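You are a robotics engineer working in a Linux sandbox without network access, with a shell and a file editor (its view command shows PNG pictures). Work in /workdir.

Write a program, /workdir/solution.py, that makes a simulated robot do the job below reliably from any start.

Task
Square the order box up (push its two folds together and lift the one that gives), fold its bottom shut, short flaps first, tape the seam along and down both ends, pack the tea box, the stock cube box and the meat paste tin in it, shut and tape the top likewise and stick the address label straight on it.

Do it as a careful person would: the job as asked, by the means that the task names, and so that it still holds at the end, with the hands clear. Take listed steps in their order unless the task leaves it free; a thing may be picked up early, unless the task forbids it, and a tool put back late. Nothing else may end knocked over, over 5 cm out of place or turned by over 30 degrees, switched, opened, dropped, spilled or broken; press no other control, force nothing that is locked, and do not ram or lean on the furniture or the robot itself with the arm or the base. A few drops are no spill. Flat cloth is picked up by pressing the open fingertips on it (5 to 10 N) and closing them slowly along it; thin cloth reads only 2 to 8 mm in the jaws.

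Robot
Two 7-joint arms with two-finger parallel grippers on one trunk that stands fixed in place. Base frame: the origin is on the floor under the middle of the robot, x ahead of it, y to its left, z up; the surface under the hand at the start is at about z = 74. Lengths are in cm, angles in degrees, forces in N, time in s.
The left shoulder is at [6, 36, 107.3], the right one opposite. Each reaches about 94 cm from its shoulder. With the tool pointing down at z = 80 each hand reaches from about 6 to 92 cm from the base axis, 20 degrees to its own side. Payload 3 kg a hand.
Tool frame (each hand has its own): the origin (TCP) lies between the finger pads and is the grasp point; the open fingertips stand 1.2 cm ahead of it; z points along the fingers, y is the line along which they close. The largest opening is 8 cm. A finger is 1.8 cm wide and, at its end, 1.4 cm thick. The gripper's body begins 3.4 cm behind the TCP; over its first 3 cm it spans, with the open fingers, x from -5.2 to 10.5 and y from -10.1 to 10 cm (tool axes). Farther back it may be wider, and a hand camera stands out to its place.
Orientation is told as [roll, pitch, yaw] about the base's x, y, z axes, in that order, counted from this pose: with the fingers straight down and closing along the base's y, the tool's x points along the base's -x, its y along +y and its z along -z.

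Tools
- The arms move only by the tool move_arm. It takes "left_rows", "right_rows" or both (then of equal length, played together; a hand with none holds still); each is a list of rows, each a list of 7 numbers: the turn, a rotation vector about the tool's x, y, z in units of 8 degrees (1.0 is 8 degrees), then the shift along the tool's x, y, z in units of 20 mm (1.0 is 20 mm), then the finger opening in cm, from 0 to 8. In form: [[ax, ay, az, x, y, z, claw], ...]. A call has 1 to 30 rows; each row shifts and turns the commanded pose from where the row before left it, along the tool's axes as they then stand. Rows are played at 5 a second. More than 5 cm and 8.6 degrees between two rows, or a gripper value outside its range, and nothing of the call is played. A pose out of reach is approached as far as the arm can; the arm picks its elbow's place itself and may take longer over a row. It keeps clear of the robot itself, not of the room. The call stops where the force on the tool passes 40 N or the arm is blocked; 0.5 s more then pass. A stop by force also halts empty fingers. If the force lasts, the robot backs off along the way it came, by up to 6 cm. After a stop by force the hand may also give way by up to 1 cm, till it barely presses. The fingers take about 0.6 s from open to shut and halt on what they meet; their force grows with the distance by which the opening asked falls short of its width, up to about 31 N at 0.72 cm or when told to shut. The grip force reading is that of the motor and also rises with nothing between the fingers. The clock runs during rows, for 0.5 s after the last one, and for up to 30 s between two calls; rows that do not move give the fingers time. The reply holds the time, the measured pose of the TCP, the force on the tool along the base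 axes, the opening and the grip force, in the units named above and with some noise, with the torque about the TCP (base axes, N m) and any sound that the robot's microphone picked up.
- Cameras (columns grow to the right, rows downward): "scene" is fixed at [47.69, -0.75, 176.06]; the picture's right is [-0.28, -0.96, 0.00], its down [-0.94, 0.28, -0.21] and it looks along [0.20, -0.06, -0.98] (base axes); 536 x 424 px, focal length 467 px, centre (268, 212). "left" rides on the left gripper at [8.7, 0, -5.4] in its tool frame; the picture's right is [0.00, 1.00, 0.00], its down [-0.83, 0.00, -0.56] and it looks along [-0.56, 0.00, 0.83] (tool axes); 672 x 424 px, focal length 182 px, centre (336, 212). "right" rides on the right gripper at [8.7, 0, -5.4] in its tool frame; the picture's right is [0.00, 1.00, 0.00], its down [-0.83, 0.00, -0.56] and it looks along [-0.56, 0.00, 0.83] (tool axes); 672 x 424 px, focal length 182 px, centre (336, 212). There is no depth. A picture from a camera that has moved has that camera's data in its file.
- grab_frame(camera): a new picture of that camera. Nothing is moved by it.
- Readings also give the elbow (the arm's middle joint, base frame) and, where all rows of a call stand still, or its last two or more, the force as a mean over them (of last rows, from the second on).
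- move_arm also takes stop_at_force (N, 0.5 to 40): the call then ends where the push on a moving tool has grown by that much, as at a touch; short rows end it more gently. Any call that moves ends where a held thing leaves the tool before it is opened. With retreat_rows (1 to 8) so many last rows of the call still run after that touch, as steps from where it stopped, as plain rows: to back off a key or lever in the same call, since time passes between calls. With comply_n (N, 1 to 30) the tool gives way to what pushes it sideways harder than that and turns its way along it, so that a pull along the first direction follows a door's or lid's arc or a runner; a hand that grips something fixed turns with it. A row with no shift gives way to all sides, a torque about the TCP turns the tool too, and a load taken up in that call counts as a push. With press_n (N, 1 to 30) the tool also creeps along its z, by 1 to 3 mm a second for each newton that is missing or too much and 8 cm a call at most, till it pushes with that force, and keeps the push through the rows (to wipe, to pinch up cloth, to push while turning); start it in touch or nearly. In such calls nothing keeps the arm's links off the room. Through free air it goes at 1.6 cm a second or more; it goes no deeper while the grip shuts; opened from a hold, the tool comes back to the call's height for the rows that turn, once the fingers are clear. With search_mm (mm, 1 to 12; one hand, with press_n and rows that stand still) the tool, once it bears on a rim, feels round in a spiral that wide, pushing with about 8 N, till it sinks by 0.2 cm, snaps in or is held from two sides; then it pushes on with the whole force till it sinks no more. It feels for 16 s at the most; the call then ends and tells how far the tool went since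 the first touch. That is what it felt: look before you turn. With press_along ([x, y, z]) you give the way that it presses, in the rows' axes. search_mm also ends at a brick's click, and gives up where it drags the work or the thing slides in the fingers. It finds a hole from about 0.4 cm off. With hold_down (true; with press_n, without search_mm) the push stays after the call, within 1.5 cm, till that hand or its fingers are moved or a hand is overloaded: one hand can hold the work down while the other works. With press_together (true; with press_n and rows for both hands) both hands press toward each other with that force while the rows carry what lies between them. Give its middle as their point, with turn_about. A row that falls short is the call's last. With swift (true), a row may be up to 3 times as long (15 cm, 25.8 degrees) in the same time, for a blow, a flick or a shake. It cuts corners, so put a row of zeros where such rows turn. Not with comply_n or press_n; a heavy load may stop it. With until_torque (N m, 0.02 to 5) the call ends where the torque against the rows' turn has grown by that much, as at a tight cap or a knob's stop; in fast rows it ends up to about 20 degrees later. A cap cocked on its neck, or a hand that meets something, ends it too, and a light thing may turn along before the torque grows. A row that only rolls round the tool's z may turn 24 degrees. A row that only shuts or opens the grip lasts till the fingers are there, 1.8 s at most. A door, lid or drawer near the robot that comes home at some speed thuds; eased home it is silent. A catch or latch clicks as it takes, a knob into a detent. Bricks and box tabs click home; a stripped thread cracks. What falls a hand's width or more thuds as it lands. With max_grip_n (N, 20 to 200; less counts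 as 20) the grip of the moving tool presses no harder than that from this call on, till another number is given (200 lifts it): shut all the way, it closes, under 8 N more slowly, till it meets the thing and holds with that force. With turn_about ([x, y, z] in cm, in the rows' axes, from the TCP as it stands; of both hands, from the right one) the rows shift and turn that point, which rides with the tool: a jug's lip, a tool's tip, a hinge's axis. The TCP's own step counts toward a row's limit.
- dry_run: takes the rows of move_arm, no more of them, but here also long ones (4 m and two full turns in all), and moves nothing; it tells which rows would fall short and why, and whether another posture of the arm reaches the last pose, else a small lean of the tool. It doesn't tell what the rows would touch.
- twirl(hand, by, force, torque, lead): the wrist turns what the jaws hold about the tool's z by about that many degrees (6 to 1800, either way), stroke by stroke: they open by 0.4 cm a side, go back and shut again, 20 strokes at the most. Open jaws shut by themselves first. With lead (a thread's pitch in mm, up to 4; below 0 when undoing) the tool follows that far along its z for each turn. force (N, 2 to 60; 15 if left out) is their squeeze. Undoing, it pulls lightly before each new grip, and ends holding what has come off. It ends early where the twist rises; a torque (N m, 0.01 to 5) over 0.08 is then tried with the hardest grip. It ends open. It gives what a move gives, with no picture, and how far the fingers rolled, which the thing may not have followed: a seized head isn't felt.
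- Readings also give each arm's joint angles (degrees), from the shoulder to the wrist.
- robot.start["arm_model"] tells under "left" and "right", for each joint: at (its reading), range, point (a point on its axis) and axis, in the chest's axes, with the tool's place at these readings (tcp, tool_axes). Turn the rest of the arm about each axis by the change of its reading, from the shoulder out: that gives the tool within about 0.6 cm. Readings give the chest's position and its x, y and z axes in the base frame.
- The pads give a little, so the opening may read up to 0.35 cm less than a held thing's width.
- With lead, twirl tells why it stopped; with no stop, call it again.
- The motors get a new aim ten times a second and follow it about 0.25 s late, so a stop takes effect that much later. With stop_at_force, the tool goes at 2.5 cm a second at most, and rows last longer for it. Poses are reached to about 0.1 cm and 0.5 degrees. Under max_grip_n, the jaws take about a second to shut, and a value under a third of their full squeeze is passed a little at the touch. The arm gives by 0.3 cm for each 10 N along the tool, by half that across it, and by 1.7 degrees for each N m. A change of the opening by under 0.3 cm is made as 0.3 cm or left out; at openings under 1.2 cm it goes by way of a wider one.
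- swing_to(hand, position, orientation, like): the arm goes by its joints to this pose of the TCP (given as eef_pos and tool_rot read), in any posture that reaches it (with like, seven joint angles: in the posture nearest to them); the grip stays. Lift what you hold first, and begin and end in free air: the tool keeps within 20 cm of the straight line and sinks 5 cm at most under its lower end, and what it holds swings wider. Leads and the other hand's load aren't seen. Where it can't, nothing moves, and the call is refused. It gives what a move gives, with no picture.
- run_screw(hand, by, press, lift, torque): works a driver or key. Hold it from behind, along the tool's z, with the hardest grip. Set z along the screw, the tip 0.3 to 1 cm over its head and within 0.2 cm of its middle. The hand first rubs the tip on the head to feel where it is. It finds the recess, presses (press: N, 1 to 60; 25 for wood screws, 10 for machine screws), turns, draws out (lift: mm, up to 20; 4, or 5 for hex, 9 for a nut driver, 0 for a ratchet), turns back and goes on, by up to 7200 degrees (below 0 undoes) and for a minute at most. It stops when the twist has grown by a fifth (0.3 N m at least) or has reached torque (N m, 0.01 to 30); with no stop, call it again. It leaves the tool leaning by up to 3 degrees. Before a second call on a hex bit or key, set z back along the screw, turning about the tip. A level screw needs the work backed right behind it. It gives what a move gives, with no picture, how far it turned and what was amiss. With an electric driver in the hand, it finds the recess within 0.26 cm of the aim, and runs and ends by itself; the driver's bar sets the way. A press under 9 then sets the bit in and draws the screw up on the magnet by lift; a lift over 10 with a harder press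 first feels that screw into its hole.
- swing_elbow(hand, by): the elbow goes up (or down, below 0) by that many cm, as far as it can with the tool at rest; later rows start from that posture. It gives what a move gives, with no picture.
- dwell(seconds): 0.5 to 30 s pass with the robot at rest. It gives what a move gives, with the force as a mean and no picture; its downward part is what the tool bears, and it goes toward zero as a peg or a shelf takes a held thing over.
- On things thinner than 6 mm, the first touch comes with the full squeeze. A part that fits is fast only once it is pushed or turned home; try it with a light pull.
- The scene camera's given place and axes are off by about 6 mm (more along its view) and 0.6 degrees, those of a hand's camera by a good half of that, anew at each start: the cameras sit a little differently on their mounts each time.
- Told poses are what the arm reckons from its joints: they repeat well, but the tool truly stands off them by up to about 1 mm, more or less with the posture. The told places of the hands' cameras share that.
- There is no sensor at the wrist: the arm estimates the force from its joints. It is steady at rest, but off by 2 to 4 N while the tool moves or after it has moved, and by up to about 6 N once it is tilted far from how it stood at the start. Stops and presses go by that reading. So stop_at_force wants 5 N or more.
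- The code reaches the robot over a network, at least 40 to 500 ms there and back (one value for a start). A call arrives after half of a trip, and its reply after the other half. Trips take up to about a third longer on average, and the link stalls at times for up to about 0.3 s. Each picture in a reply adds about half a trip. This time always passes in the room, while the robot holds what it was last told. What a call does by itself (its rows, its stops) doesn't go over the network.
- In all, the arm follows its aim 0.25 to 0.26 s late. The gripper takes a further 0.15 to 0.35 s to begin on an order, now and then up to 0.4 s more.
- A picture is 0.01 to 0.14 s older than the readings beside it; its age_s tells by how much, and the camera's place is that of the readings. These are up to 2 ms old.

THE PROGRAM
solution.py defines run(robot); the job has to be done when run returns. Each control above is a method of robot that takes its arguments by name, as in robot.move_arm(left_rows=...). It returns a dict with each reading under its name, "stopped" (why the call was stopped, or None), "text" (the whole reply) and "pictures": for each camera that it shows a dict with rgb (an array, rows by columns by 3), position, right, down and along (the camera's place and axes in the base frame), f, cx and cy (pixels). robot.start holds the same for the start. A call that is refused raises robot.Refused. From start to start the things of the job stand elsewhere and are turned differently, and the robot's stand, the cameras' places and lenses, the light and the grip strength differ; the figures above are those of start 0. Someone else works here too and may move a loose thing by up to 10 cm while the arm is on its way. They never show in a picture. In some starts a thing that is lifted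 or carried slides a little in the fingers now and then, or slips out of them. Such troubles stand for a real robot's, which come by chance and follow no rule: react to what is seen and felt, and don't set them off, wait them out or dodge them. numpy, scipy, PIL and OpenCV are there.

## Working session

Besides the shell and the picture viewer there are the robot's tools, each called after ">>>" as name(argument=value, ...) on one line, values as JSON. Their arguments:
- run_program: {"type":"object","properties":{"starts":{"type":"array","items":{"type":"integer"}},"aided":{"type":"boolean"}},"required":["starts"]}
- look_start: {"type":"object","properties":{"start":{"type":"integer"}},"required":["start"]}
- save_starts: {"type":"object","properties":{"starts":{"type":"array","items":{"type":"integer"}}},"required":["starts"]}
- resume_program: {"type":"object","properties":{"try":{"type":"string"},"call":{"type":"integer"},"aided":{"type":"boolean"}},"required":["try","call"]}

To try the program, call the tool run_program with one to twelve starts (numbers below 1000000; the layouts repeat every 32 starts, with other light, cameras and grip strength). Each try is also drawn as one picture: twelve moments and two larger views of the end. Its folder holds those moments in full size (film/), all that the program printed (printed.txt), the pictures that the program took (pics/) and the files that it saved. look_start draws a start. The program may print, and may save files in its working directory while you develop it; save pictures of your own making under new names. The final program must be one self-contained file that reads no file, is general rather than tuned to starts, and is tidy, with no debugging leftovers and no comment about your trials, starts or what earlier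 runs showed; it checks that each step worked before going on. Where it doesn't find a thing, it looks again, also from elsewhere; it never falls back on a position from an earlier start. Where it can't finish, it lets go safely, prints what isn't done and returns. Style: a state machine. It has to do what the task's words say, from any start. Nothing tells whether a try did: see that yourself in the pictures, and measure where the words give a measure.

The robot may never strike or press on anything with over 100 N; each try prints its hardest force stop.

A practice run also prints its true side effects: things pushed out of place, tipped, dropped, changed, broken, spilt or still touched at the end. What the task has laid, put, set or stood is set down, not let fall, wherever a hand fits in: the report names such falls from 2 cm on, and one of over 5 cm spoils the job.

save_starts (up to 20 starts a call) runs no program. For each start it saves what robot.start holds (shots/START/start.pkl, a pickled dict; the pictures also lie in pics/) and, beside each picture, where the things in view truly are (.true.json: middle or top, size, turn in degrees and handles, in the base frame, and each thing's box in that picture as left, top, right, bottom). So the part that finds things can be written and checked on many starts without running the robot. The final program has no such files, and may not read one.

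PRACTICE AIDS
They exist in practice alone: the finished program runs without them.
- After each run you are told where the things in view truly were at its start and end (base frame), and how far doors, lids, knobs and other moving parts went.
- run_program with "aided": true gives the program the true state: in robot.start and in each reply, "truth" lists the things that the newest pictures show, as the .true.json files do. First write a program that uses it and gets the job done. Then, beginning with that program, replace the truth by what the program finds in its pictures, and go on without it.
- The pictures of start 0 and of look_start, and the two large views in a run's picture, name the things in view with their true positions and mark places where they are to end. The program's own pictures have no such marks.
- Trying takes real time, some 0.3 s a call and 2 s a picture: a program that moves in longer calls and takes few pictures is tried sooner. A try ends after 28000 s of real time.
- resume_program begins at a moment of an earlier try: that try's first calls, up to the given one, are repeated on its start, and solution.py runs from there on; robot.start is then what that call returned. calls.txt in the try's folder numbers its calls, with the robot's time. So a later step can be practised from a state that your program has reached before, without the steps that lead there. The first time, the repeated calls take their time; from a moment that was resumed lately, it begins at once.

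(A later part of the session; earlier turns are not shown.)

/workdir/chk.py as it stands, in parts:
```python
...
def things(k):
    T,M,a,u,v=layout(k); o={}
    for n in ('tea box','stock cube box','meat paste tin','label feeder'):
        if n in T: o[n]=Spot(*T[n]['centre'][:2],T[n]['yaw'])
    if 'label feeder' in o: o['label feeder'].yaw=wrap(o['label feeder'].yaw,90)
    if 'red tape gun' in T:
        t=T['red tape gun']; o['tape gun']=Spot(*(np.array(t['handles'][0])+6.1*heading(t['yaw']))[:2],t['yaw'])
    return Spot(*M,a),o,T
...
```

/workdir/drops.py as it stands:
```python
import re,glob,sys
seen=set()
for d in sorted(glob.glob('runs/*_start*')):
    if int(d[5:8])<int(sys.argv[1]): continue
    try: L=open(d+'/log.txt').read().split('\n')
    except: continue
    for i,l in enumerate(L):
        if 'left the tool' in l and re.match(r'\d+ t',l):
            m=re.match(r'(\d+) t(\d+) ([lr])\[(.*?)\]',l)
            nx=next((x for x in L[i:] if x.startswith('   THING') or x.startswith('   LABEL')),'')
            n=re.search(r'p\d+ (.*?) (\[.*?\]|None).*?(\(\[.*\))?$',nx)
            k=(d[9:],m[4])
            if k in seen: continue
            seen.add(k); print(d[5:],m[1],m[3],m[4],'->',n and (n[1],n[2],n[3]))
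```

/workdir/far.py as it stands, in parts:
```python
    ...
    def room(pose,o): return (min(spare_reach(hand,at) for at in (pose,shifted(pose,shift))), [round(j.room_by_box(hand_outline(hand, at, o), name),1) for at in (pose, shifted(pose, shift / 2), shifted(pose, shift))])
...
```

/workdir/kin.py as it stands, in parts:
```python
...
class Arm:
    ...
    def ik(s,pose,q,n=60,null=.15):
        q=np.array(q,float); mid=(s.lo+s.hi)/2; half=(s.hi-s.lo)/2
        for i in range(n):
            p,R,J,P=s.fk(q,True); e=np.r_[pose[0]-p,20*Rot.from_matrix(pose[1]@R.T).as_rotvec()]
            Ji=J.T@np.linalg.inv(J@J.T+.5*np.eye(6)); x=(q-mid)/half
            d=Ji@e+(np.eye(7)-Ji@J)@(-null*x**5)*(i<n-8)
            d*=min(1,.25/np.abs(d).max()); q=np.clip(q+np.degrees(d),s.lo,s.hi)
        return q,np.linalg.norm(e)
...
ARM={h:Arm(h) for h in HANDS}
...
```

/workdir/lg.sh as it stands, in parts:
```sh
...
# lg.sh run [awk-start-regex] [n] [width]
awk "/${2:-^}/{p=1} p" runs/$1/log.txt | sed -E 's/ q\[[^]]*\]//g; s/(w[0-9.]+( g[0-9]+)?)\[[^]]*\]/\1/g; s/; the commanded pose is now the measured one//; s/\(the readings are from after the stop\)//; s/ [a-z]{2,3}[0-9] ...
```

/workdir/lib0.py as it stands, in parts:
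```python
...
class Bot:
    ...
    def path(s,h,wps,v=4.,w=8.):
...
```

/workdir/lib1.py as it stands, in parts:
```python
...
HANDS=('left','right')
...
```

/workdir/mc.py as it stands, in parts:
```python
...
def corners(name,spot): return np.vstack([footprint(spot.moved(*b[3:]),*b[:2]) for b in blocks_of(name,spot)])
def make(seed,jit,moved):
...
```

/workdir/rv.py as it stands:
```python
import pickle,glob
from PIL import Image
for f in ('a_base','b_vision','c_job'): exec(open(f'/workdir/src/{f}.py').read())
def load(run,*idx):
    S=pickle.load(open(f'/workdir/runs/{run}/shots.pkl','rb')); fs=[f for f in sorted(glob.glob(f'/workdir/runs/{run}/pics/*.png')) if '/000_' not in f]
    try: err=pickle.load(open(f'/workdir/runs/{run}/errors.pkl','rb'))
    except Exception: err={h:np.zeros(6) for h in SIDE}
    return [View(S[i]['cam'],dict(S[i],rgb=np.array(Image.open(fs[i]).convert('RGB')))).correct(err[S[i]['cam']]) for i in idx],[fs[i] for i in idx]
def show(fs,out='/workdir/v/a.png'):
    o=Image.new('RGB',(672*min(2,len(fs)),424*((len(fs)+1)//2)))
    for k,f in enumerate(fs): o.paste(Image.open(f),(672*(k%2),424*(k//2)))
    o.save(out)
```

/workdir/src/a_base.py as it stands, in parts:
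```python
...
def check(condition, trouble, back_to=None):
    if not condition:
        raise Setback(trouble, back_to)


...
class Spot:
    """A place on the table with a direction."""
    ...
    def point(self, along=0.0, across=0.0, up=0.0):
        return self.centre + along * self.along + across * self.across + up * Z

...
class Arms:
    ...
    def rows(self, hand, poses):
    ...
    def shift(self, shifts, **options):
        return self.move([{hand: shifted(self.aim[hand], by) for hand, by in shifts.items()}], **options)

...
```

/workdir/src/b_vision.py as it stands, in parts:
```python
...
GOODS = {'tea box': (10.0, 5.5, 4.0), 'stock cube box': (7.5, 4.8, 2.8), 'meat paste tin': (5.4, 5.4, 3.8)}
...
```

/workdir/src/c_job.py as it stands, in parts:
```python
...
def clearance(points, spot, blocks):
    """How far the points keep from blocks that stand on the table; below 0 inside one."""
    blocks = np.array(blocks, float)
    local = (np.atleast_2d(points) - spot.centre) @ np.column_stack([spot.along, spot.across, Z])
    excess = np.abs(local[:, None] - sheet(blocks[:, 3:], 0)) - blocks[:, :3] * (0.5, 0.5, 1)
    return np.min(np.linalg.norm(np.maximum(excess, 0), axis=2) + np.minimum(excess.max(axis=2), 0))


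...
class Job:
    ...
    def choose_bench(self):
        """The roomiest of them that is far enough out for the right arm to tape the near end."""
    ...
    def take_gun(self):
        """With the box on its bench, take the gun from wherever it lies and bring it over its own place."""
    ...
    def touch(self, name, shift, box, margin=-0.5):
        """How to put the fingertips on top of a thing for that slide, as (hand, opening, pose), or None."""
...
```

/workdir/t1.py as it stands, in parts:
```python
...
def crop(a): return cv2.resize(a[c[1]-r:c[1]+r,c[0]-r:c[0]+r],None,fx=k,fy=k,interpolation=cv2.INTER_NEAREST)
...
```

View /workdir/runs/116_start224/film.png

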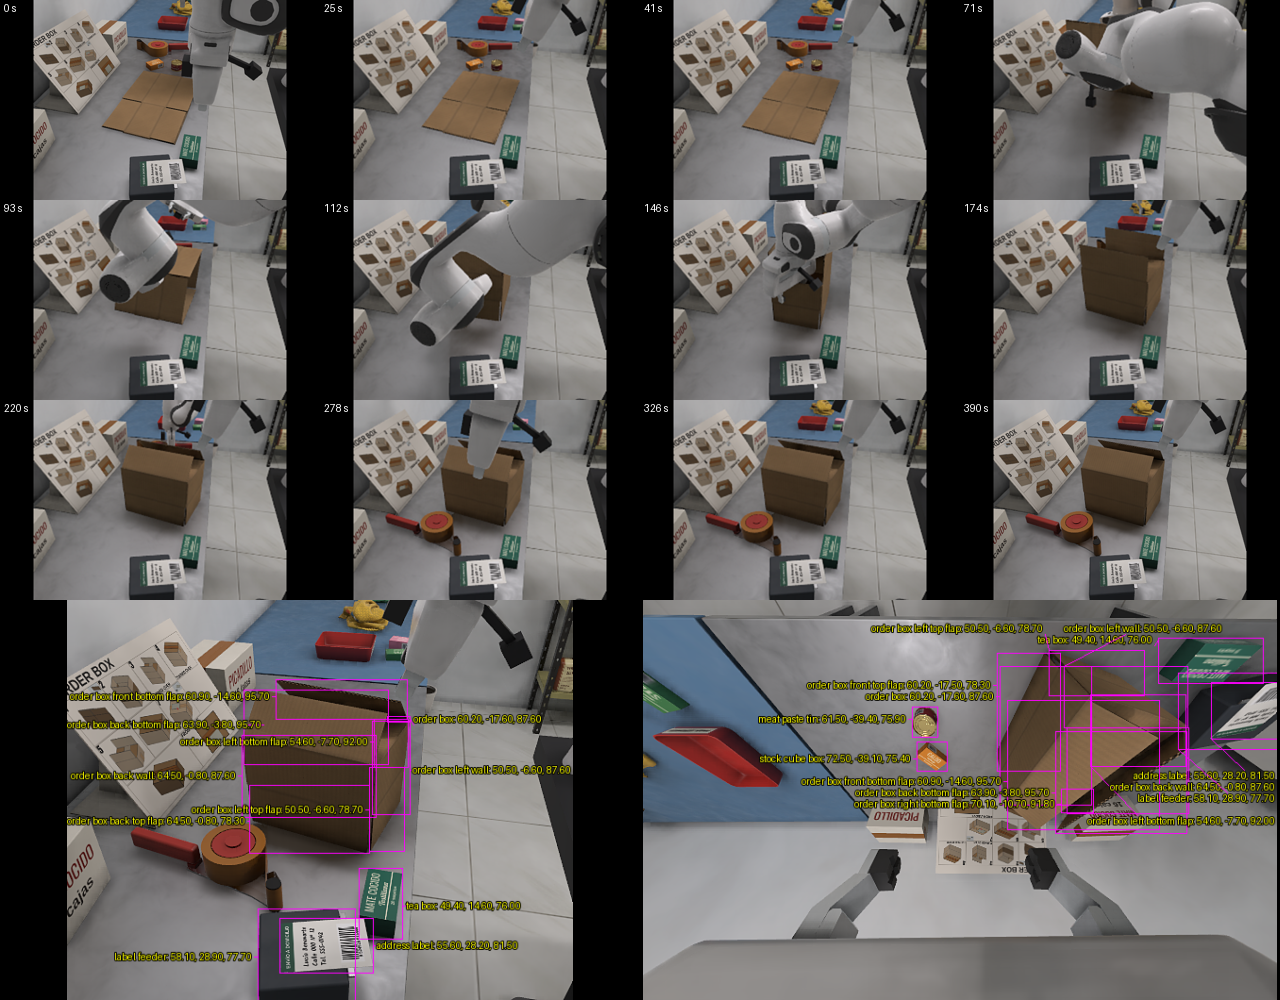

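```bash
cd /workdir; cat rf.py; ls runs/116_start224 runs/116_start224/film; ls runs/116_start224/pics | tail -5; sed -n 100,150p runs/116_start224/calls.txt | cut -c1-120
```

```text
# views from a final-build run (pics + json)
from rv import *
import json
def raw(run):
    return [f for f in sorted(glob.glob(f'/workdir/runs/{run}/pics/*.png')) if '/000_' not in f]
def view(f):
    d=json.load(open(f[:-4]+'.json')); return View(f[:-4].split('_')[-1],dict(d,rgb=np.array(Image.open(f).convert('RGB'))))
def errors(run):
    p=f'/workdir/runs/{run}/errors.pkl'
    try: return pickle.load(open(p,'rb'))
    except Exception: pass
    c=Cameras(None); c.calibrate([view(f) for f in raw(run)[:12]]); pickle.dump(c.errors,open(p,'wb')); return c.errors
def views(run,*nums):
    e=errors(run); fs=[f for n in nums for f in raw(run) if f.split('/')[-1].startswith('%03d_'%n)]
    return [(lambda v:v.correct(e[v.hand]))(view(f)) for f in fs],fs
def zoom(vs,fs,point,faces=None,size=40,out='/workdir/v/a.png',maps=()):
    tiles=[]
    for v,f in zip(vs,fs):
        c=v.project(np.array(point,float)); x,y=int(c[0])-size,int(c[1])-size; k=160//size
        im=np.array(Image.open(f).convert('RGB').crop((x,y,x+2*size,y+2*size)).resize((320,320),Image.BICUBIC)); col=[im]
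        if faces:
            for face in faces: cv2.polylines(im,[np.round((v.project(face)-(x,y)+.5)*160/size*8).astype(np.int32)],True,(0,255,255),1,cv2.LINE_AA,3)
        for m in maps: col.append(np.array(Image.fromarray((v.colour_map(m)*255).astype(np.uint8)).convert('RGB').crop((x,y,x+2*size,y+2*size)).resize((320,320))))
        tiles.append(np.vstack(col))
    Image.fromarray(np.hstack(tiles)).save(out)
runs/116_start224:
calls.txt
film
film.png
pics
printed.txt
solution.py

runs/116_start224/film:
00_0s.png
01_25s.png
02_41s.png
03_71s.png
04_93s.png
05_112s.png
06_146s.png
07_174s.png
08_220s.png
09_278s.png
10_326s.png
11_390s.png
252_right.png
254_left.json
254_left.png
255_right.json
255_right.png
100 200.8 s move_arm
101 201.2 s grab_frame
102 201.8 s grab_frame
103 203.1 s move_arm
104 203.5 s grab_frame
105 204.2 s grab_frame
106 208.9 s move_arm
107 209.3 s grab_frame
108 211.8 s move_arm
109 212.2 s grab_frame
110 216.7 s move_arm
111 219.9 s move_arm
112 222.1 s move_arm
113 225.2 s move_arm
114 230.9 s move_arm
115 233.6 s move_arm
116 235.7 s move_arm
117 237.7 s move_arm
118 238.1 s grab_frame
119 244.0 s move_arm
120 245.8 s move_arm
121 250.1 s move_arm
122 251.6 s move_arm
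123 254.9 s move_arm
124 259.4 s move_arm
125 261.1 s move_arm
126 262.8 s move_arm
127 263.9 s move_arm
128 265.6 s move_arm
129 267.3 s move_arm
130 268.4 s move_arm
131 273.6 s move_arm
132 274.1 s grab_frame
133 274.6 s grab_frame
134 277.6 s move_arm
135 278.0 s grab_frame
136 278.7 s grab_frame
137 281.8 s move_arm
138 282.1 s grab_frame
139 282.8 s grab_frame
140 285.4 s move_arm
141 285.7 s grab_frame
142 286.3 s grab_frame
143 292.2 s move_arm
144 292.5 s grab_frame
145 293.1 s grab_frame
146 297.4 s move_arm
147 298.8 s move_arm
148 299.9 s move_arm
149 301.0 s move_arm
150 301.4 s grab_frame
```

```bash
cd /workdir; cat > fin.py <<'E'
# montage of the end states: last film frame of each run
import sys,glob
from PIL import Image,ImageDraw
runs=sorted(glob.glob(f'/workdir/runs/{sys.argv[1]}_*')); W,H=400,316
out=Image.new('RGB',(W*4,H*((len(runs)+3)//4)))
for i,r in enumerate(runs):
    im=Image.open(sorted(glob.glob(r+'/film/*.png'))[-1]).convert('RGB').resize((W,H),Image.LANCZOS); ImageDraw.Draw(im).text((4,4),r.split('start')[-1],fill=(255,255,0)); out.paste(im,(W*(i%4),H*(i//4)))
out.save('/workdir/v/a.png')
E
python fin.py 116; python -c "
from PIL import Image; print(Image.open('/workdir/runs/116_start224/film/11_390s.png').size)"
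```

```text
(640, 400)
```

View /workdir/v/a.png

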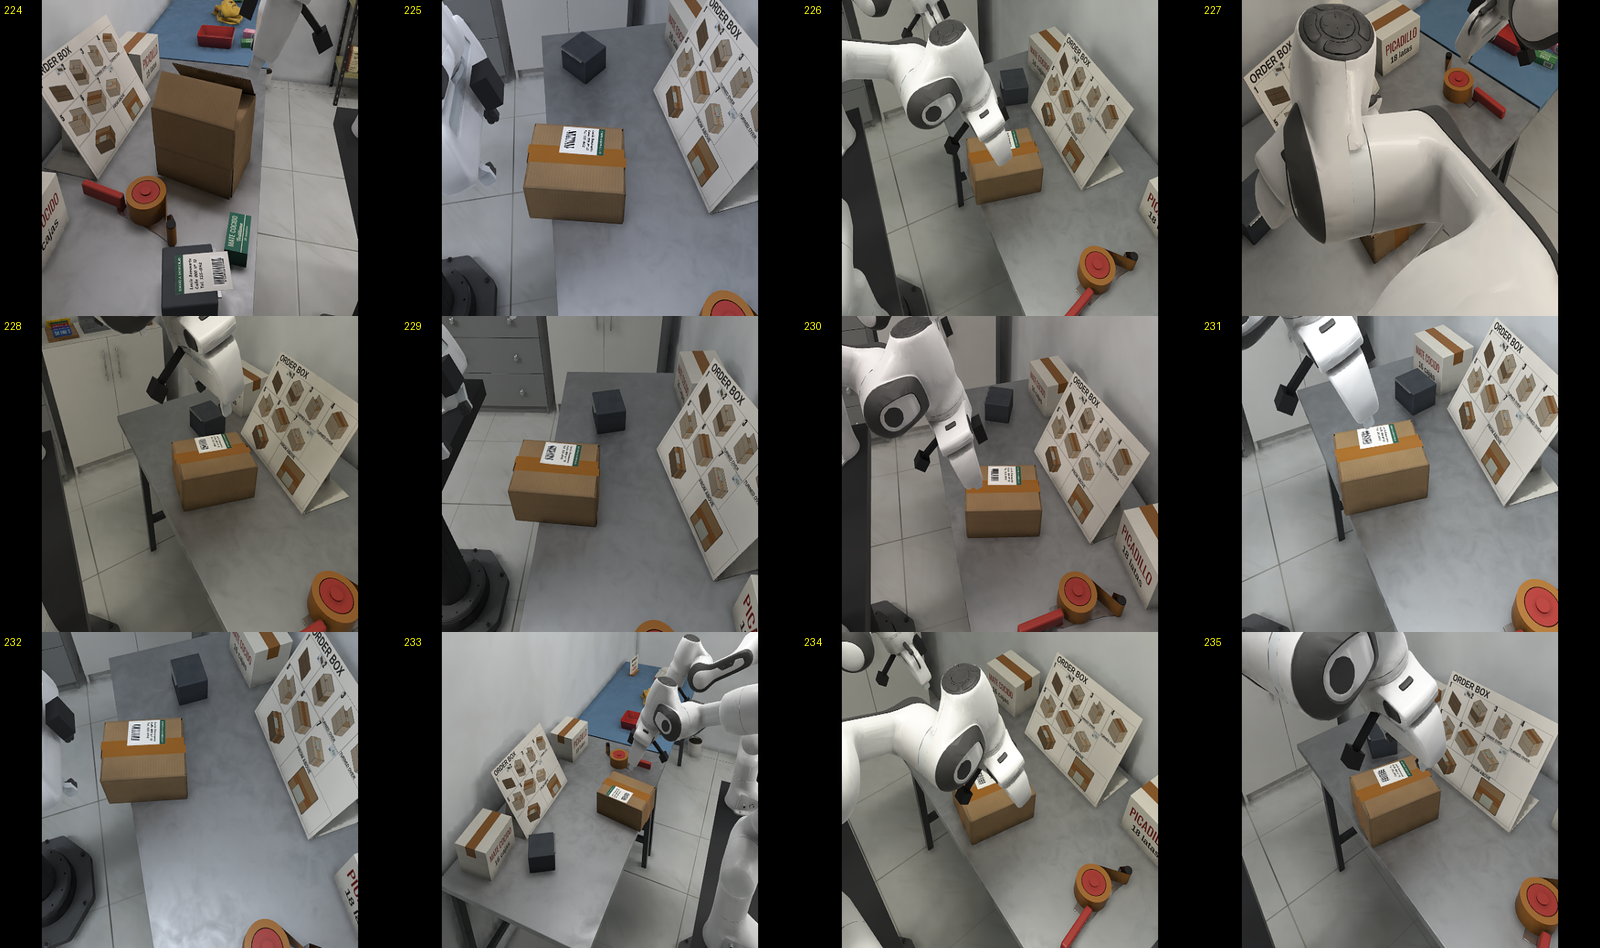

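```bash
cd /workdir; cat > ver.py <<'E'
# per run: bottom tape (near end view), last in-box view, top tape (near end view), final view -- crops from the program's pictures
import sys,glob,json,numpy as np
from PIL import Image,ImageDraw
runs=sorted(glob.glob(f'/workdir/runs/{sys.argv[1]}_*'))
if len(sys.argv)>2: runs=[r for r in runs if r.split('start')[-1] in sys.argv[2:]]
W,H=200,150; rows=[]
for r in runs:
    fs=[f for f in sorted(glob.glob(r+'/pics/*.png')) if '/000_' not in f]; J=[json.load(open(f[:-4]+'.json')) for f in fs]
    P=np.array([j['position'] for j in J]); A=np.array([j['along'] for j in J]); left=np.array([f.endswith('left.png') for f in fs])
    near=[i for i in range(len(fs)) if left[i] and P[i,0]<36 and P[i,2]<108 and i>14]
    bot=[i for i in near if P[i,2]>100]; top=[i for i in near if P[i,2]<=100]
    inb=[i for i in range(14,len(fs)) if left[i] and abs(P[i,2]-106.4)<.3 and A[i,1]<-.3 and P[i,1]<12]
    tiles=[]
    for idx,boxc in ((bot,(236,10,436,160)),(inb,(216,40,456,220)),(top,(236,10,436,160)),([len(fs)-1],(300,30,540,210))):
        t=Image.open(fs[idx[-1]]).convert('RGB').crop(boxc).rotate(180).resize((W,H),Image.LANCZOS) if idx else Image.new('RGB',(W,H))
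        tiles.append(np.array(t))
    row=Image.fromarray(np.hstack(tiles)); ImageDraw.Draw(row).text((2,2),r.split('start')[-1],fill=(255,255,0)); rows.append(np.array(row))
if len(rows)%2: rows.append(rows[0]*0)
Image.fromarray(np.vstack([np.hstack(rows[i:i+2]) for i in range(0,len(rows),2)])).save('/workdir/v/a.png')
E
python ver.py 116 225 226 227 228 229 230 231 232 233 234 235
```

```text
(no output)
```

View /workdir/v/a.png

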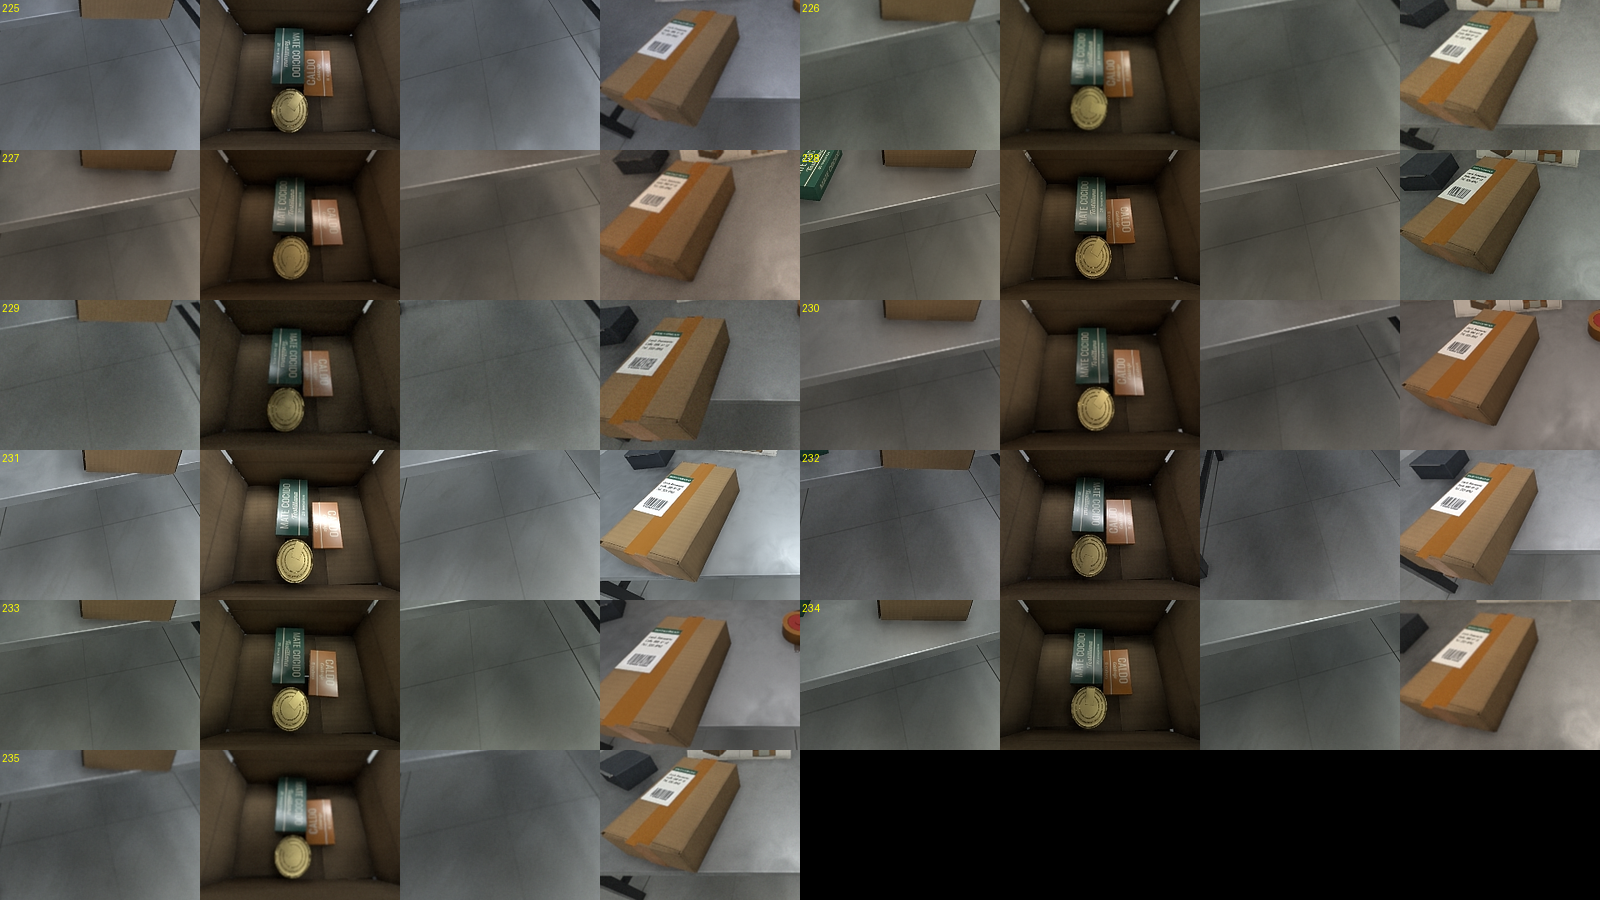

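```bash
cd /workdir; python - <<'E'
s=open('ver.py').read()
s=s.replace("(bot,(236,10,436,160))","(bot,(200,140,440,320))").replace("(top,(236,10,436,160))","(top,(200,140,440,320))")
open('ver.py','w').write(s)
s=s.replace(",(inb,(216,40,456,220))","").replace(",([len(fs)-1],(300,30,540,210))","").replace("if len(rows)%2: rows.append(rows[0]*0)","rows+=[rows[0]*0]*(-len(rows)%4)").replace("rows[i:i+2]) for i in range(0,len(rows),2)","rows[i:i+4]) for i in range(0,len(rows),4)")
open('ver2.py','w').write(s)
E
python ver2.py 116 225 226 227 228 229 230 231 232 233 234 235
```

```text
(no output)
```

View /workdir/v/a.png

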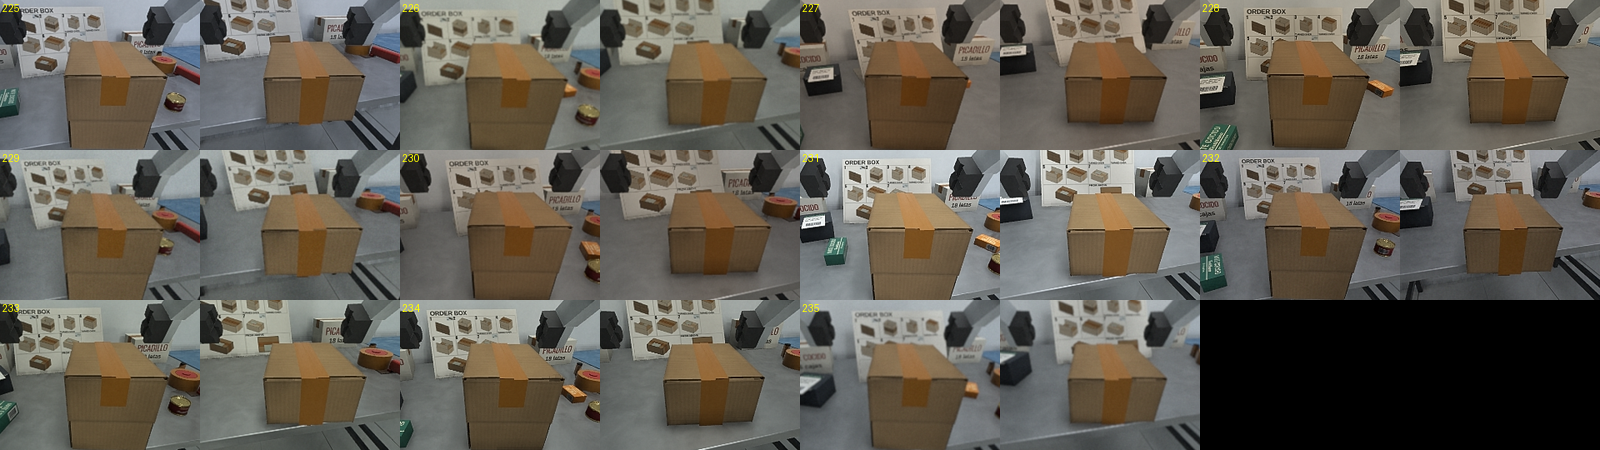

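```bash
cd /workdir; cp v/cand_116.py v/fallback_116.py; cat mc.py; cat rv.py | head -30; python drops.py 88 2>&1 | cut -c1-200 | tail -40
```

```text
# offline Monte Carlo of the packing planner
import sys,re,time,os
os.environ['OMP_NUM_THREADS']='1'; os.environ['OPENBLAS_NUM_THREADS']='1'
from far import *
from multiprocessing import Pool
def layouts():
    L={}
    for d in sorted(glob.glob('runs/*_start*')):
        if int(d[5:8])<88 or not os.path.exists(d+'/log.txt'): continue
        m=re.search(r'^== square call (\d+)',open(d+'/log.txt').read(),re.M)
        if m and os.path.exists(f'{d}/state_{m[1]}.pkl'): L[int(d.split('start')[1])%32]=(d[5:],int(m[1]))
    return L
L=layouts()
def corners(name,spot): return np.vstack([footprint(spot.moved(*b[3:]),*b[:2]) for b in blocks_of(name,spot)])
def make(seed,jit,moved):
    g=np.random.default_rng(seed); k=sorted(L)[seed%len(L)]; j=job_at(*L[k]); j.visits=Counter(); j.handled=set(); j.packed=set()
    for n in j.things:
        for _ in range(50):
            s=j.things[n]; t=Spot(s.x+g.normal()*(0.25+jit),s.y+g.normal()*(0.25+jit),s.yaw+g.normal()*(4 if n in GOODS and 'tin' not in n else 0.5)+(g.uniform(-90,90) if jit and n in GOODS and 'tin' not in n else 0))
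            if j.room(corners(n,t),n)>0.3 and t.x>j.table_edge+3 and t.x<91 and (not jit or clearance(corners(n,t),j.blank,[(27,41.5,5,0,0)])>0): j.things[n]=t; break
    j.bench=j.choose_bench(); j.upright=True; j.box=j.packing_spot()
    if moved:
        n=list(GOODS)[g.integers(3)]
        for _ in range(50):
            s=j.things[n]; d=heading(g.uniform(0,360))*g.uniform(4,10); t=Spot(s.x+d[0],s.y+d[1],s.yaw+(0 if 'tin' in n else g.uniform(-30,30)))
            if j.room_by_box(corners(n,t),n)>0.3 and t.x>j.table_edge+3 and t.x<93: j.things[n]=t; break
    return k,j,g
def trial(a):
    k,j,g=make(*a); ev=[]; t0=time.time(); worst=0
    def drag(name,shift,*r):
        check(j.touch(name,shift,j.box),'no touch')
        s=j.things[name]; t=replace(s,x=s.x+shift[0]*0.95,y=s.y+shift[1]*0.95); j.things[name]=t; ev.append(f'drag {name[:3]} {shift[:2]}')
        for n in GOODS:
            if n!=name and n in j.things:
                c=0
                while clearance(corners(n,j.things[n]),t,blocks_of(name,t))<-0.3 and c<60:
                    o=j.things[n]; u=unit(shift)*0.5; j.things[n]=replace(o,x=o.x+u[0],y=o.y+u[1]); c+=1
                if c: ev.append(f'shoved {n[:3]} {c/2}')
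    j.drag=drag
    for name in STOWAGE:
        for v in range(6):
            j.box=j.packing_spot(); b=j.bench; t1=time.time()
            try: r=j.make_room(name)
            except Setback as e: return a,k,f'{name}: {e}',ev,time.time()-t1
            worst=max(worst,time.time()-t1)
            if j.bench is not b: ev.append(f'box {j.bench.x:.0f},{j.bench.y:.0f}')
            if not r: break
        else: return a,k,f'{name}: loops',ev,worst
        if not j.grips(name,j.things[name]): return a,k,f'{name}: no grip',ev,worst
        del j.things[name]
    return a,k,None,ev,worst
if __name__=='__main__':
    n=int(sys.argv[1]); print(len(L),'layouts')
    for jit,moved in ((0,0),(0,1),(2.5,0),(2.5,1)):
        with Pool(os.cpu_count()) as p: R=p.map(trial,[(s,jit,moved) for s in range(n)],chunksize=1)
        bad=[r for r in R if r[2]]
        print(f'jit {jit} moved {moved}: {len(bad)}/{n} stuck; drags {sum(any("drag" in e for e in r[3]) for r in R)} box {sum(any("box" in e for e in r[3]) for r in R)} shoves {sum(any("shoved" in e for e in r[3]) for r in R)} worst {max(r[4] for r in R):.0f}s')
        for r in bad[:12]: print('   ',r[:4])
import pickle,glob
from PIL import Image
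for f in ('a_base','b_vision','c_job'): exec(open(f'/workdir/src/{f}.py').read())
def load(run,*idx):
    S=pickle.load(open(f'/workdir/runs/{run}/shots.pkl','rb')); fs=[f for f in sorted(glob.glob(f'/workdir/runs/{run}/pics/*.png')) if '/000_' not in f]
    try: err=pickle.load(open(f'/workdir/runs/{run}/errors.pkl','rb'))
    except Exception: err={h:np.zeros(6) for h in SIDE}
    return [View(S[i]['cam'],dict(S[i],rgb=np.array(Image.open(fs[i]).convert('RGB')))).correct(err[S[i]['cam']]) for i in idx],[fs[i] for i in idx]
def show(fs,out='/workdir/v/a.png'):
    o=Image.new('RGB',(672*min(2,len(fs)),424*((len(fs)+1)//2)))
    for k,f in enumerate(fs): o.paste(Image.open(f),(672*(k%2),424*(k//2)))
    o.save(out)
088_start33 206 r 76.1,-22.9,25.4 -> ('stock cube box', '[76.9,-25.7,103.6]', '([77.3, -25.7, 75.4], -74.0, 0)')
088_start33 370 r 68.6,-40.3,24.9 -> ('tape gun', 'None', '([64.4, -39.9, 76.9], -67.0, 0)')
088_start45 118 r 69.0,-42.5,17.1 -> ('tape gun', '[66.7,-44.7,42.7,1.0]', '([69.9, -44.8, 76.7], 47.0, 176)')
088_start62 219 r 50.6,-36.5,11.2 -> ('meat paste tin', '[50.2,-38.9,-0.0]', '([50.3, -39.0, 75.9], -93.0, 0)')
088_start62 259 l 52.7,31.0,25.1 -> ('tea box', '[53.7,33.1,24.2]', '([53.7, 33.0, 76.0], 24.0, 0)')
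088_start63 302 r 83.9,-27.5,11.4 -> ('meat paste tin', '[84.4,-27.0,0.0]', '([84.7, -27.0, 75.9], 82.0, 0)')
091_start64 224 r 58.6,-39.6,21.1 -> ('meat paste tin', '[59.4,-38.0,-0.0]', '([59.4, -38.1, 75.9], 176.0, 0)')
091_start64 386 r 63.8,-47.3,25.5 -> ('tape gun', 'None', '([76.9, -22.5, 76.7], 21.0, 176)')
091_start70 244 l 57.6,22.9,25.9 -> ('tea box', 'None', '([56.8, 26.3, 76.0], -43.0, 0)')
091_start78 242 r 67.9,-23.7,11.3 -> ('meat paste tin', '[68.4,-23.9,-0.0]', '([68.5, -23.9, 75.9], -114.0, 0)')
091_start79 122 r 73.8,-47.5,21.0 -> ('tape gun', '[61.7,-59.0,-21.9]', '([65.3, -58.8, 76.9], -22.0, 0)')
091_start85 120 r 69.0,-47.4,20.6 -> ('tape gun', '[63.8,-52.3,75.2,1.0]', '([66.4, -50.7, 76.7], 78.0, 176)')
091_start85 148 l 69.1,29.3,45.7 -> ('tape gun', 'None', '([51.4, 22.0, 76.7], 35.0, 174)')
097_start105 113 r 67.6,-41.8,12.2 -> ('tape gun', '[66.4,-43.4,-2.2]', '([69.7, -41.7, 76.9], -2.0, 0)')
097_start116 117 r 81.0,-16.7,34.1 -> ('tape gun', 'None', '([91.1, -19.3, 76.9], 97.0, 0)')
097_start122 264 l 60.9,5.1,25.8 -> ('tea box', 'None', '([60.1, 8.5, 76.0], 162.0, 0)')
097_start122 384 r 63.9,-47.7,12.8 -> ('tape gun', '[62.7,-49.2,5.9]', '([65.7, -47.1, 76.9], 6.0, 0)')
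100_start133 230 r 80.8,-27.6,9.8 -> ('stock cube box', '[78.6,-28.4,22.2]', '([78.9, -28.4, 75.4], 27.0, 0)')
100_start133 380 r 78.4,-47.9,11.0 -> ('tape gun', '[77.9,-48.1,-3.3]', '([81.4, -46.5, 76.9], -3.0, 0)')
100_start138 290 l 56.7,15.2,25.1 -> ('tea box', '[55.4,18.2,79.4]', '([55.4, 18.1, 76.0], -100.0, 0)')
103_start141 374 r 62.8,-39.4,25.7 -> ('tape gun', '[79.6,-32.5,-100.0,1.0]', '([76.7, -34.5, 76.7], -106.0, 176)')
103_start150 241 r 73.4,-30.5,25.3 -> ('meat paste tin', '[76.4,-38.9,0.0]', '([76.3, -38.9, 75.9], -54.0, 180)')
103_start151 120 r 64.9,-65.8,15.2 -> ('tape gun', '[63.1,-69.3,4.9]', '([66.0, -67.1, 76.9], 5.0, 0)')
103_start151 294 l 52.5,9.1,11.6 -> ('tea box', '[52.8,9.2,148.9]', '([52.7, 9.1, 76.0], -31.0, 0)')
103_start151 317 l 52.6,9.4,11.7 -> ('tea box', '[52.9,9.3,148.5]', '([52.8, 9.2, 76.0], -31.0, 0)')
106_start152 238 r 47.2,-32.4,24.6 -> ('meat paste tin', '[48.0,-30.9,0.0]', '([48.1, -31.0, 75.9], -88.0, 0)')
106_start152 284 l 56.1,17.4,25.7 -> ('tea box', '[55.7,20.9,-20.0]', '([55.8, 20.7, 76.0], 159.0, 0)')
106_start158 247 l 55.3,32.7,11.8 -> ('tea box', '[55.9,32.5,22.3]', '([55.8, 32.4, 76.0], 22.0, 0)')
106_start159 441 l 66.5,9.7,43.5 -> ('tape gun', 'None', '([73.2, 3.1, 82.7], 72.0, 90)')
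106_start176 394 r 65.1,-51.0,24.0 -> ('tape gun', 'None', '([40.5, -28.0, 99.2], -14.0, 90)')
106_start176 443 r 63.2,-50.1,24.2 -> ('tape gun', 'None', '([53.1, -49.1, 76.9], -62.0, 0)')
110_start202 18 r 61.6,-35.9,11.3 -> ('meat paste tin', '[61.6,-35.8,85.0,1.0]', '([61.4, -35.5, 76.7], -85.0, 90)')
112_start217 230 l 49.0,11.8,39.1 -> ('stock cube box', '[72.6,-34.8,-16.3]', '([72.3, -34.9, 75.4], 162.0, 0)')
112_start219 115 r 71.4,-54.0,22.6 -> ('tape gun', '[76.6,-54.9,7.1]', '([79.5, -52.6, 76.9], 7.0, 0)')
112_start223 369 r 64.3,-47.3,5.8 -> ('tape gun', '[64.0,-47.5,4.0]', '([67.0, -45.5, 76.9], 4.0, 0)')
115_start221 111 r 74.8,-55.7,20.9 -> ('tape gun', '[80.0,-58.5,20.8]', '([82.7, -56.2, 76.9], 21.0, 0)')
```

```bash
cd /workdir; cat far.py; cat > mg.py <<'E'
# offline Monte Carlo of the dropped-gun planner
from mc import *
def sample(seed,region):
    k,j,g=make(seed,0,0); j.upright=bool(g.integers(2))
    if j.upright:
        for n in GOODS: del j.things[n]
        j.bench=j.choose_bench()
    j.box=replace(j.bench); b=j.box; j.gun_home=j.things['tape gun']; j.handled={'tape gun'}
    for _ in range(3000):
        p={'home':j.gun_home.centre,'beside':b.point(4,-28),'far':b.point(g.uniform(10,18),g.uniform(-20,5)),'left':b.point(0,19)}[region]
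        t=Spot(p[0]+g.normal()*8,p[1]+g.normal()*8,g.uniform(-144,216),bool(g.random()<.35)); c=corners('tape gun',t)
        if j.room(c,'tape gun')>0 and clearance(c,b,[(24.7,17.7,20,0,0)])>0 and t.point(3.5)[0]>j.table_edge+3 and c[:,0].max()<j.table_edge+52: j.things['tape gun']=t; return k,j
    return k,None
class Done(Exception): pass
def trial(a):
    k,j=sample(*a); ev=[]; worst=0
    if not j: return a,k,None,['none'],0,None
    s0=j.things['tape gun']
    def drag(name,shift,*r):
        check(j.touch(name,shift,j.box),'no touch'); s=j.things[name]; j.things[name]=replace(s,x=s.x+shift[0]*.95,y=s.y+shift[1]*.95); ev.append(f'drag {shift[:2]}')
    def draw_box(goal): j.box=goal; ev.append(f'box {goal.x:.0f},{goal.y:.0f}')
    def stop(*a,**k): raise Done
    j.drag=drag; j.draw_box=draw_box; j.park=lambda h:None
    def lift(hand,*a): ev.append(hand); raise Done
    j.lift_gun=lift
    class A: travel=staticmethod(stop)
    j.arms=A
    for v in range(9):
        t1=time.time()
        try: j.take_gun()
        except Done: return a,k,None,ev,worst,s0
        except Setback as e:
            worst=max(worst,time.time()-t1)
            if 'no room' in str(e) or 'no touch' in str(e): return a,k,str(e),ev,worst,(s0,j.bench)
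    return a,k,'loops',ev,worst,(s0,j.bench)
if __name__=='__main__':
    n=int(sys.argv[1])
    for region in sys.argv[3:] or ('home','beside','far','left'):
        with Pool(os.cpu_count()) as p: R=p.map(trial,[(s,region) for s in range(n)],chunksize=1)
        bad=[r for r in R if r[2]]; cnt=lambda w:sum(any(w in e for e in r[3]) for r in R)
        print(f'{region}: {len(bad)}/{n} stuck; drags {cnt("drag")} box {cnt("box")} left {cnt("left")} none {cnt("none")} worst {max(r[4] for r in R):.0f}s')
        for r in bad[:int(sys.argv[2])]: print('   ',r[0][0],r[2][17:],r[3],'gun %.0f,%.0f,%.0f,%d'%(r[5][0].x,r[5][0].y,r[5][0].yaw,r[5][0].fallen),'box %.0f,%.0f'%(r[5][1].x,r[5][1].y))
E
nproc; time python mg.py 96 5
```

```text
from rv import *
def unplain(x):
    if isinstance(x,tuple) and len(x) in(4,5) and isinstance(x[0],str) and x[0]=='Spot': return Spot(*x[1:])
    if isinstance(x,dict): return {k:unplain(v) for k,v in x.items()}
    return x
def job_at(run,call):
    B=unplain(pickle.load(open(f'runs/{run}/state_{call}.pkl','rb')))
    j=Job.__new__(Job); j.__dict__.update(B['job']); j.bumps=Counter(j.bumps); return j
if __name__=='__main__':
    j=job_at('097_start116',156); print(j.things,j.box,j.table_edge)
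    name='tape gun'; spot=j.things[name]; shift=j.choose_drag(name,j.can_take_gun); print(shift)
    length, width, height, *middle = blocks_of(name, spot)[0]
    top = spot.point(*middle, height) + unit(shift) * 1.2
    hand='right'; ahead=bearing(top-SHOULDER[hand])
    def room(pose,o): return (min(spare_reach(hand,at) for at in (pose,shifted(pose,shift))), [round(j.room_by_box(hand_outline(hand, at, o), name),1) for at in (pose, shifted(pose, shift / 2), shifted(pose, shift))])
    for lean in (25,32):
      for d in range(0,91,15):
        for cam in (1,-1):
            a=ahead+d
            R=rot(heading(a+90),-lean)@pointing_down(a+cam*90)
            far=np.sign(R[:,1]@heading(a))
            p=placing((0,far*3.5,1.2),top,R)
            r=room(p,7); print(lean,d,cam,round(r[0],1),r[1])
2
home: 0/96 stuck; drags 9 box 0 left 0 none 0 worst 0s
beside: 0/96 stuck; drags 9 box 0 left 0 none 0 worst 1s
far: 15/96 stuck; drags 51 box 12 left 0 none 0 worst 4s
    1 to slide the tape gun [] gun 93,-12,74,0 box 62,-5
    2 to take the tape gun [] gun 80,-1,69,0 box 62,-6
    9 to take the tape gun [] gun 84,3,88,0 box 62,-3
    15 to slide the tape gun [] gun 90,-17,-55,0 box 62,-8
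    26 to take the tape gun [] gun 85,-5,109,1 box 62,-8
left: 49/96 stuck; drags 39 box 0 left 0 none 0 worst 1s
    0 to take the tape gun [] gun 69,19,-134,1 box 62,-8
    1 to take the tape gun [] gun 61,13,158,0 box 62,-5
    2 to take the tape gun [] gun 65,19,166,0 box 62,-6
    6 to take the tape gun [] gun 66,31,-77,0 box 62,2
    8 to take the tape gun [] gun 79,4,168,1 box 62,-8
real	0m47.358s
user	1m32.584s
sys	0m0.176s
```

```bash
cd /workdir; python - <<'E'
from kin import *
for h in HANDS: print(h,ARM[h].lo,ARM[h].hi)
import importlib.util,sys
sys.path.insert(0,'/workdir'); 
exec(open('src/a_base.py').read().split('class Setback')[0].split('"""',2)[2]); 
def pd(s): return Rot.from_euler('z',s,degrees=True).as_matrix()@np.diag([-1.,1,-1])
for h,pts in (('right',((70,-52),(62,-35),(60,10))),('left',((62,15),(75,8),(66,30)))):
  for p in pts:
    o=[]
    for sgn in (-1,1):
        q=np.array([0,-22,10,138,0,45,15.]); q,e=ARM[h].ik((np.array([*p,90.]),pd(0)),q); last=0
        for s in range(0,300,6):
            q,e=ARM[h].ik((np.array([*p,80.]),pd(sgn*s)),q,30)
            if e>.5: break
            last=sgn*s
        o.append(last)
    print(h,p,'bearing %.0f'%np.degrees(np.arctan2(p[1]-(36 if h=='left' else -36),p[0]-6)),o)
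E
```

```text
left [-164.  -99. -164.    6. -164.  -33. -209.] [164.  99. 164. 174. 164. 179. 119.]
right [-164.  -99. -164.    6. -164.  -33. -209.] [164.  99. 164. 174. 164. 179. 119.]
right (70, -52) bearing -14 [-168, 228]
right (62, -35) bearing 1 [-162, 252]
right (60, 10) bearing 40 [-108, 276]
left (62, 15) bearing -21 [-270, 138]
left (75, 8) bearing -22 [-258, 120]
left (66, 30) bearing -6 [-252, 156]
```

```bash
cd /workdir; awk '/^42[0-9] /{p=1} p' runs/106_start159/log.txt | sed -E 's/ q\[[^]]*\]//g; s/; the commanded pose is now the measured one//' | cut -c1-175 | head -36; echo; awk '/^13[0-9] /{p=1} p' runs/091_start85/log.txt | sed -E 's/ q\[[^]]*\]//g; s/; the commanded pose is now the measured one//' | cut -c1-175 | head -20
```

```text
420 t814 r[55.2,-51.0,14.9] F[0,0,5] w8.01[-0.1,0.2,-170.8]  
   THING p111 tape gun [53.2,-51.2,188.7,1.0] [0.89] err[0.0,-0.0,-0.3] ([49.9, -50.0, 76.7], -171.0, 176)
422 t818 r[55.6,-50.9,8.9] F[0,0,3] w4.99[0.0,-0.2,-171.2]  
423 t821 r[55.5,-50.9,2.9] F[-1,0,2] w4.99[0.0,-0.2,-171.2]  
424 t823 r[55.6,-50.9,2.9] F[-1,-1,4] w2.20 g23[-0.1,-0.3,-171.5]  
425 t830 r[61.2,-48.5,20.9] F[0,0,-3] w2.20 g24[0.4,0.4,25.3]  
426 t831 r[61.6,-47.8,20.8] F[0,-2,-2] w2.20 g24[0.2,0.3,10.6]  
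427 t836 r[59.4,-36.8,29.0] F[-1,-2,-4] w2.20 g25[61.4,89.1,-42.7]  
428 t837 r[59.4,-36.9,29.0] F[-1,-1,-3] w2.20 g24[-108.9,89.6,147.5]  
429 t842 l[70.4,26.0,24.6] F[0,-1,2] w0.95[109.9,89.4,-173.9]  
430 t843 r[59.3,-36.9,39.7] F[-1,-1,-5] w2.20 g24[-119.1,89.3,137.3]  
431 t848 r[66.4,9.8,35.9] F[0,-2,-4] w2.20 g24[-71.3,89.8,-174.8]  
432 t849 l[68.7,19.2,24.5] F[0,0,2] w0.95[102.6,89.6,178.7]  
433 t852 l[67.4,13.5,24.4] F[1,2,-3] w0.92[90.5,89.5,166.7]  
434 t857 l[71.7,32.0,36.1] F[1,-3,0] w0.95[-0.1,-0.1,-13.6]  
435 t858 l[72.0,32.2,36.0] F[1,-1,-1] w0.95[-0.2,-0.1,-13.5]  
436 t862 l[66.4,9.7,49.5] F[2,-2,-1] w5.96[0.4,0.4,-103.5]  
437 t865 l[66.5,9.8,43.5] F[1,-1,0] w5.96[0.3,0.2,-103.5]  
438 t866 l[66.5,9.8,43.4] F[1,-1,0] w2.20 g24[0.2,0.2,-103.5]  
439 t868 r[66.5,9.8,35.9] F[1,-2,-1] w6.01[-155.3,90.0,101.2]  
440 t870 r[63.2,-3.8,35.9] F[-1,-1,0] w6.01[-174.2,90.0,82.2]  
441 t875 l[66.5,9.7,43.5] F[3,-1,0] w0.00 g18[0.3,-0.4,10.7] stopped in row 23 (left hand): the held thing left the tool heard: thud
442 t878 r[66.4,9.8,33.4] F[0,-2,2] w6.01[-142.6,90.0,114.0]  
443 t880 r[66.4,9.8,33.5] F[0,-2,2] w0.00 g12[-156.7,90.0,99.8]  
444 t882 r[66.4,9.8,33.5] F[0,-2,2] w5.02[-156.5,90.0,100.1]  
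445 t883 r[66.4,9.9,33.5] F[0,-2,2] w5.02[-158.4,90.0,98.2]  
SETBACK the jaws missed the tape gun
446 t884 l[66.5,9.7,43.5] F[1,-1,-1] w1.50[0.3,-0.4,10.7]  
447 t886 r[66.4,9.8,33.5] F[0,-2,2] w6.51[-157.5,90.0,99.1]  
448 t886 l[66.5,9.7,43.5] F[1,-1,0] w1.50[0.3,-0.4,10.7] r[66.4,9.9,33.5] F[0,-2,2] w6.51[-156.6,90.0,99.9]  
== tidy_gun call 448 t886
449 t891 l[49.0,13.4,39.0] F[2,0,-1] w7.99[0.1,-19.9,-0.2] r[49.0,-30.6,38.9] F[1,-1,3] w8.01[0.2,-19.8,0.1]  
   THING p112 tape gun None [0.0,0.0][0.0,0.0]  ([73.2, 3.1, 82.7], 72.0, 90)
452 t894 l[55.9,25.3,38.0] F[0,0,1] w7.99[-0.1,-12.2,0.3] r[55.8,-42.7,38.1] F[-2,0,1] w8.01[-0.1,-12.2,-0.1]  
   THING p114 tape gun None [0.0,0.0][0.0,0.0]  ([73.2, 3.1, 82.7], 72.0, 90)
455 t897 l[44.0,8.4,43.9] F[0,0,0] w7.99[0.3,-21.8,-0.2] r[44.2,-25.7,44.0] F[1,1,3] w8.01[-0.1,-21.9,-0.1]  

132 t230 r[62.2,-58.0,24.8] F[-2,2,-1] w7.99[-0.1,-0.4,75.0]  
   THING p48 tape gun [63.7,-53.4,77.3,1.0] [0.95] err[0.1,0.0,0.3] ([66.1, -50.7, 76.7], 77.0, 176)
134 t233 r[63.1,-55.4,14.9] F[-2,0,-2] w7.99[-0.1,0.0,77.0]  
   THING p49 tape gun [63.5,-53.4,77.4,1.0] [0.93] err[0.0,0.1,0.4] ([66.0, -50.7, 76.7], 77.0, 176)
136 t234 r[63.0,-55.7,9.0] F[0,2,2] w4.99[-0.2,0.0,77.5]  
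137 t237 r[63.0,-55.7,3.0] F[0,2,3] w4.99[-0.1,0.0,77.5]  
138 t239 r[63.0,-55.8,3.0] F[0,0,3] w2.21 g26[0.1,0.2,77.4]  
139 t242 r[61.7,-54.8,20.9] F[-2,4,-5] w2.21 g26[0.2,0.2,39.3]  
140 t249 r[60.7,-33.6,28.9] F[-6,3,-8] w2.21 g26[47.2,89.6,-54.6]  
141 t250 r[60.4,-33.6,29.0] F[-6,3,-8] w2.21 g27[-119.1,90.0,139.1]  
142 t255 l[69.2,29.6,24.7] F[2,1,-1] w1.01[-96.0,90.0,-17.3]  
143 t257 r[60.4,-33.7,47.8] F[-5,4,-9] w2.21 g26[-164.5,89.8,93.6]  
144 t262 r[65.8,13.4,36.1] F[-5,2,-6] w2.21 g26[-61.4,89.7,-162.8]  
145 t264 l[67.8,22.7,24.7] F[0,2,-1] w1.01[-80.3,89.9,-1.7]  
146 t267 l[66.7,17.1,24.6] F[2,6,-5] w1.01[-71.0,89.9,7.7]  
147 t271 l[70.6,35.5,36.1] F[-1,-1,0] w1.01[-0.1,0.1,-11.9]  
148 t274 l[69.1,29.3,45.7] F[0,0,-1] w6.05[0.4,0.0,-76.2] stopped in row 9 (right hand): the held thing left the tool heard: thud
149 t275 r[65.8,13.3,36.1] F[-7,3,-5] w5.02[159.9,90.0,58.6]  
150 t276 r[65.8,13.3,36.1] F[-7,3,-5] w5.02[159.6,90.0,58.3]  
SETBACK stopped in row 9 (right hand): the held thing left the tool
```

```bash
cd /workdir; python - <<'E'
from PIL import Image
import glob
fs=sorted(glob.glob('runs/106_start159/film/*.png'))
im=Image.open('runs/106_start159/film.png'); print(im.size)
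im.crop((0,600,1280,1000)).save('v/a.png')
E
```

```text
(1280, 1000)
```

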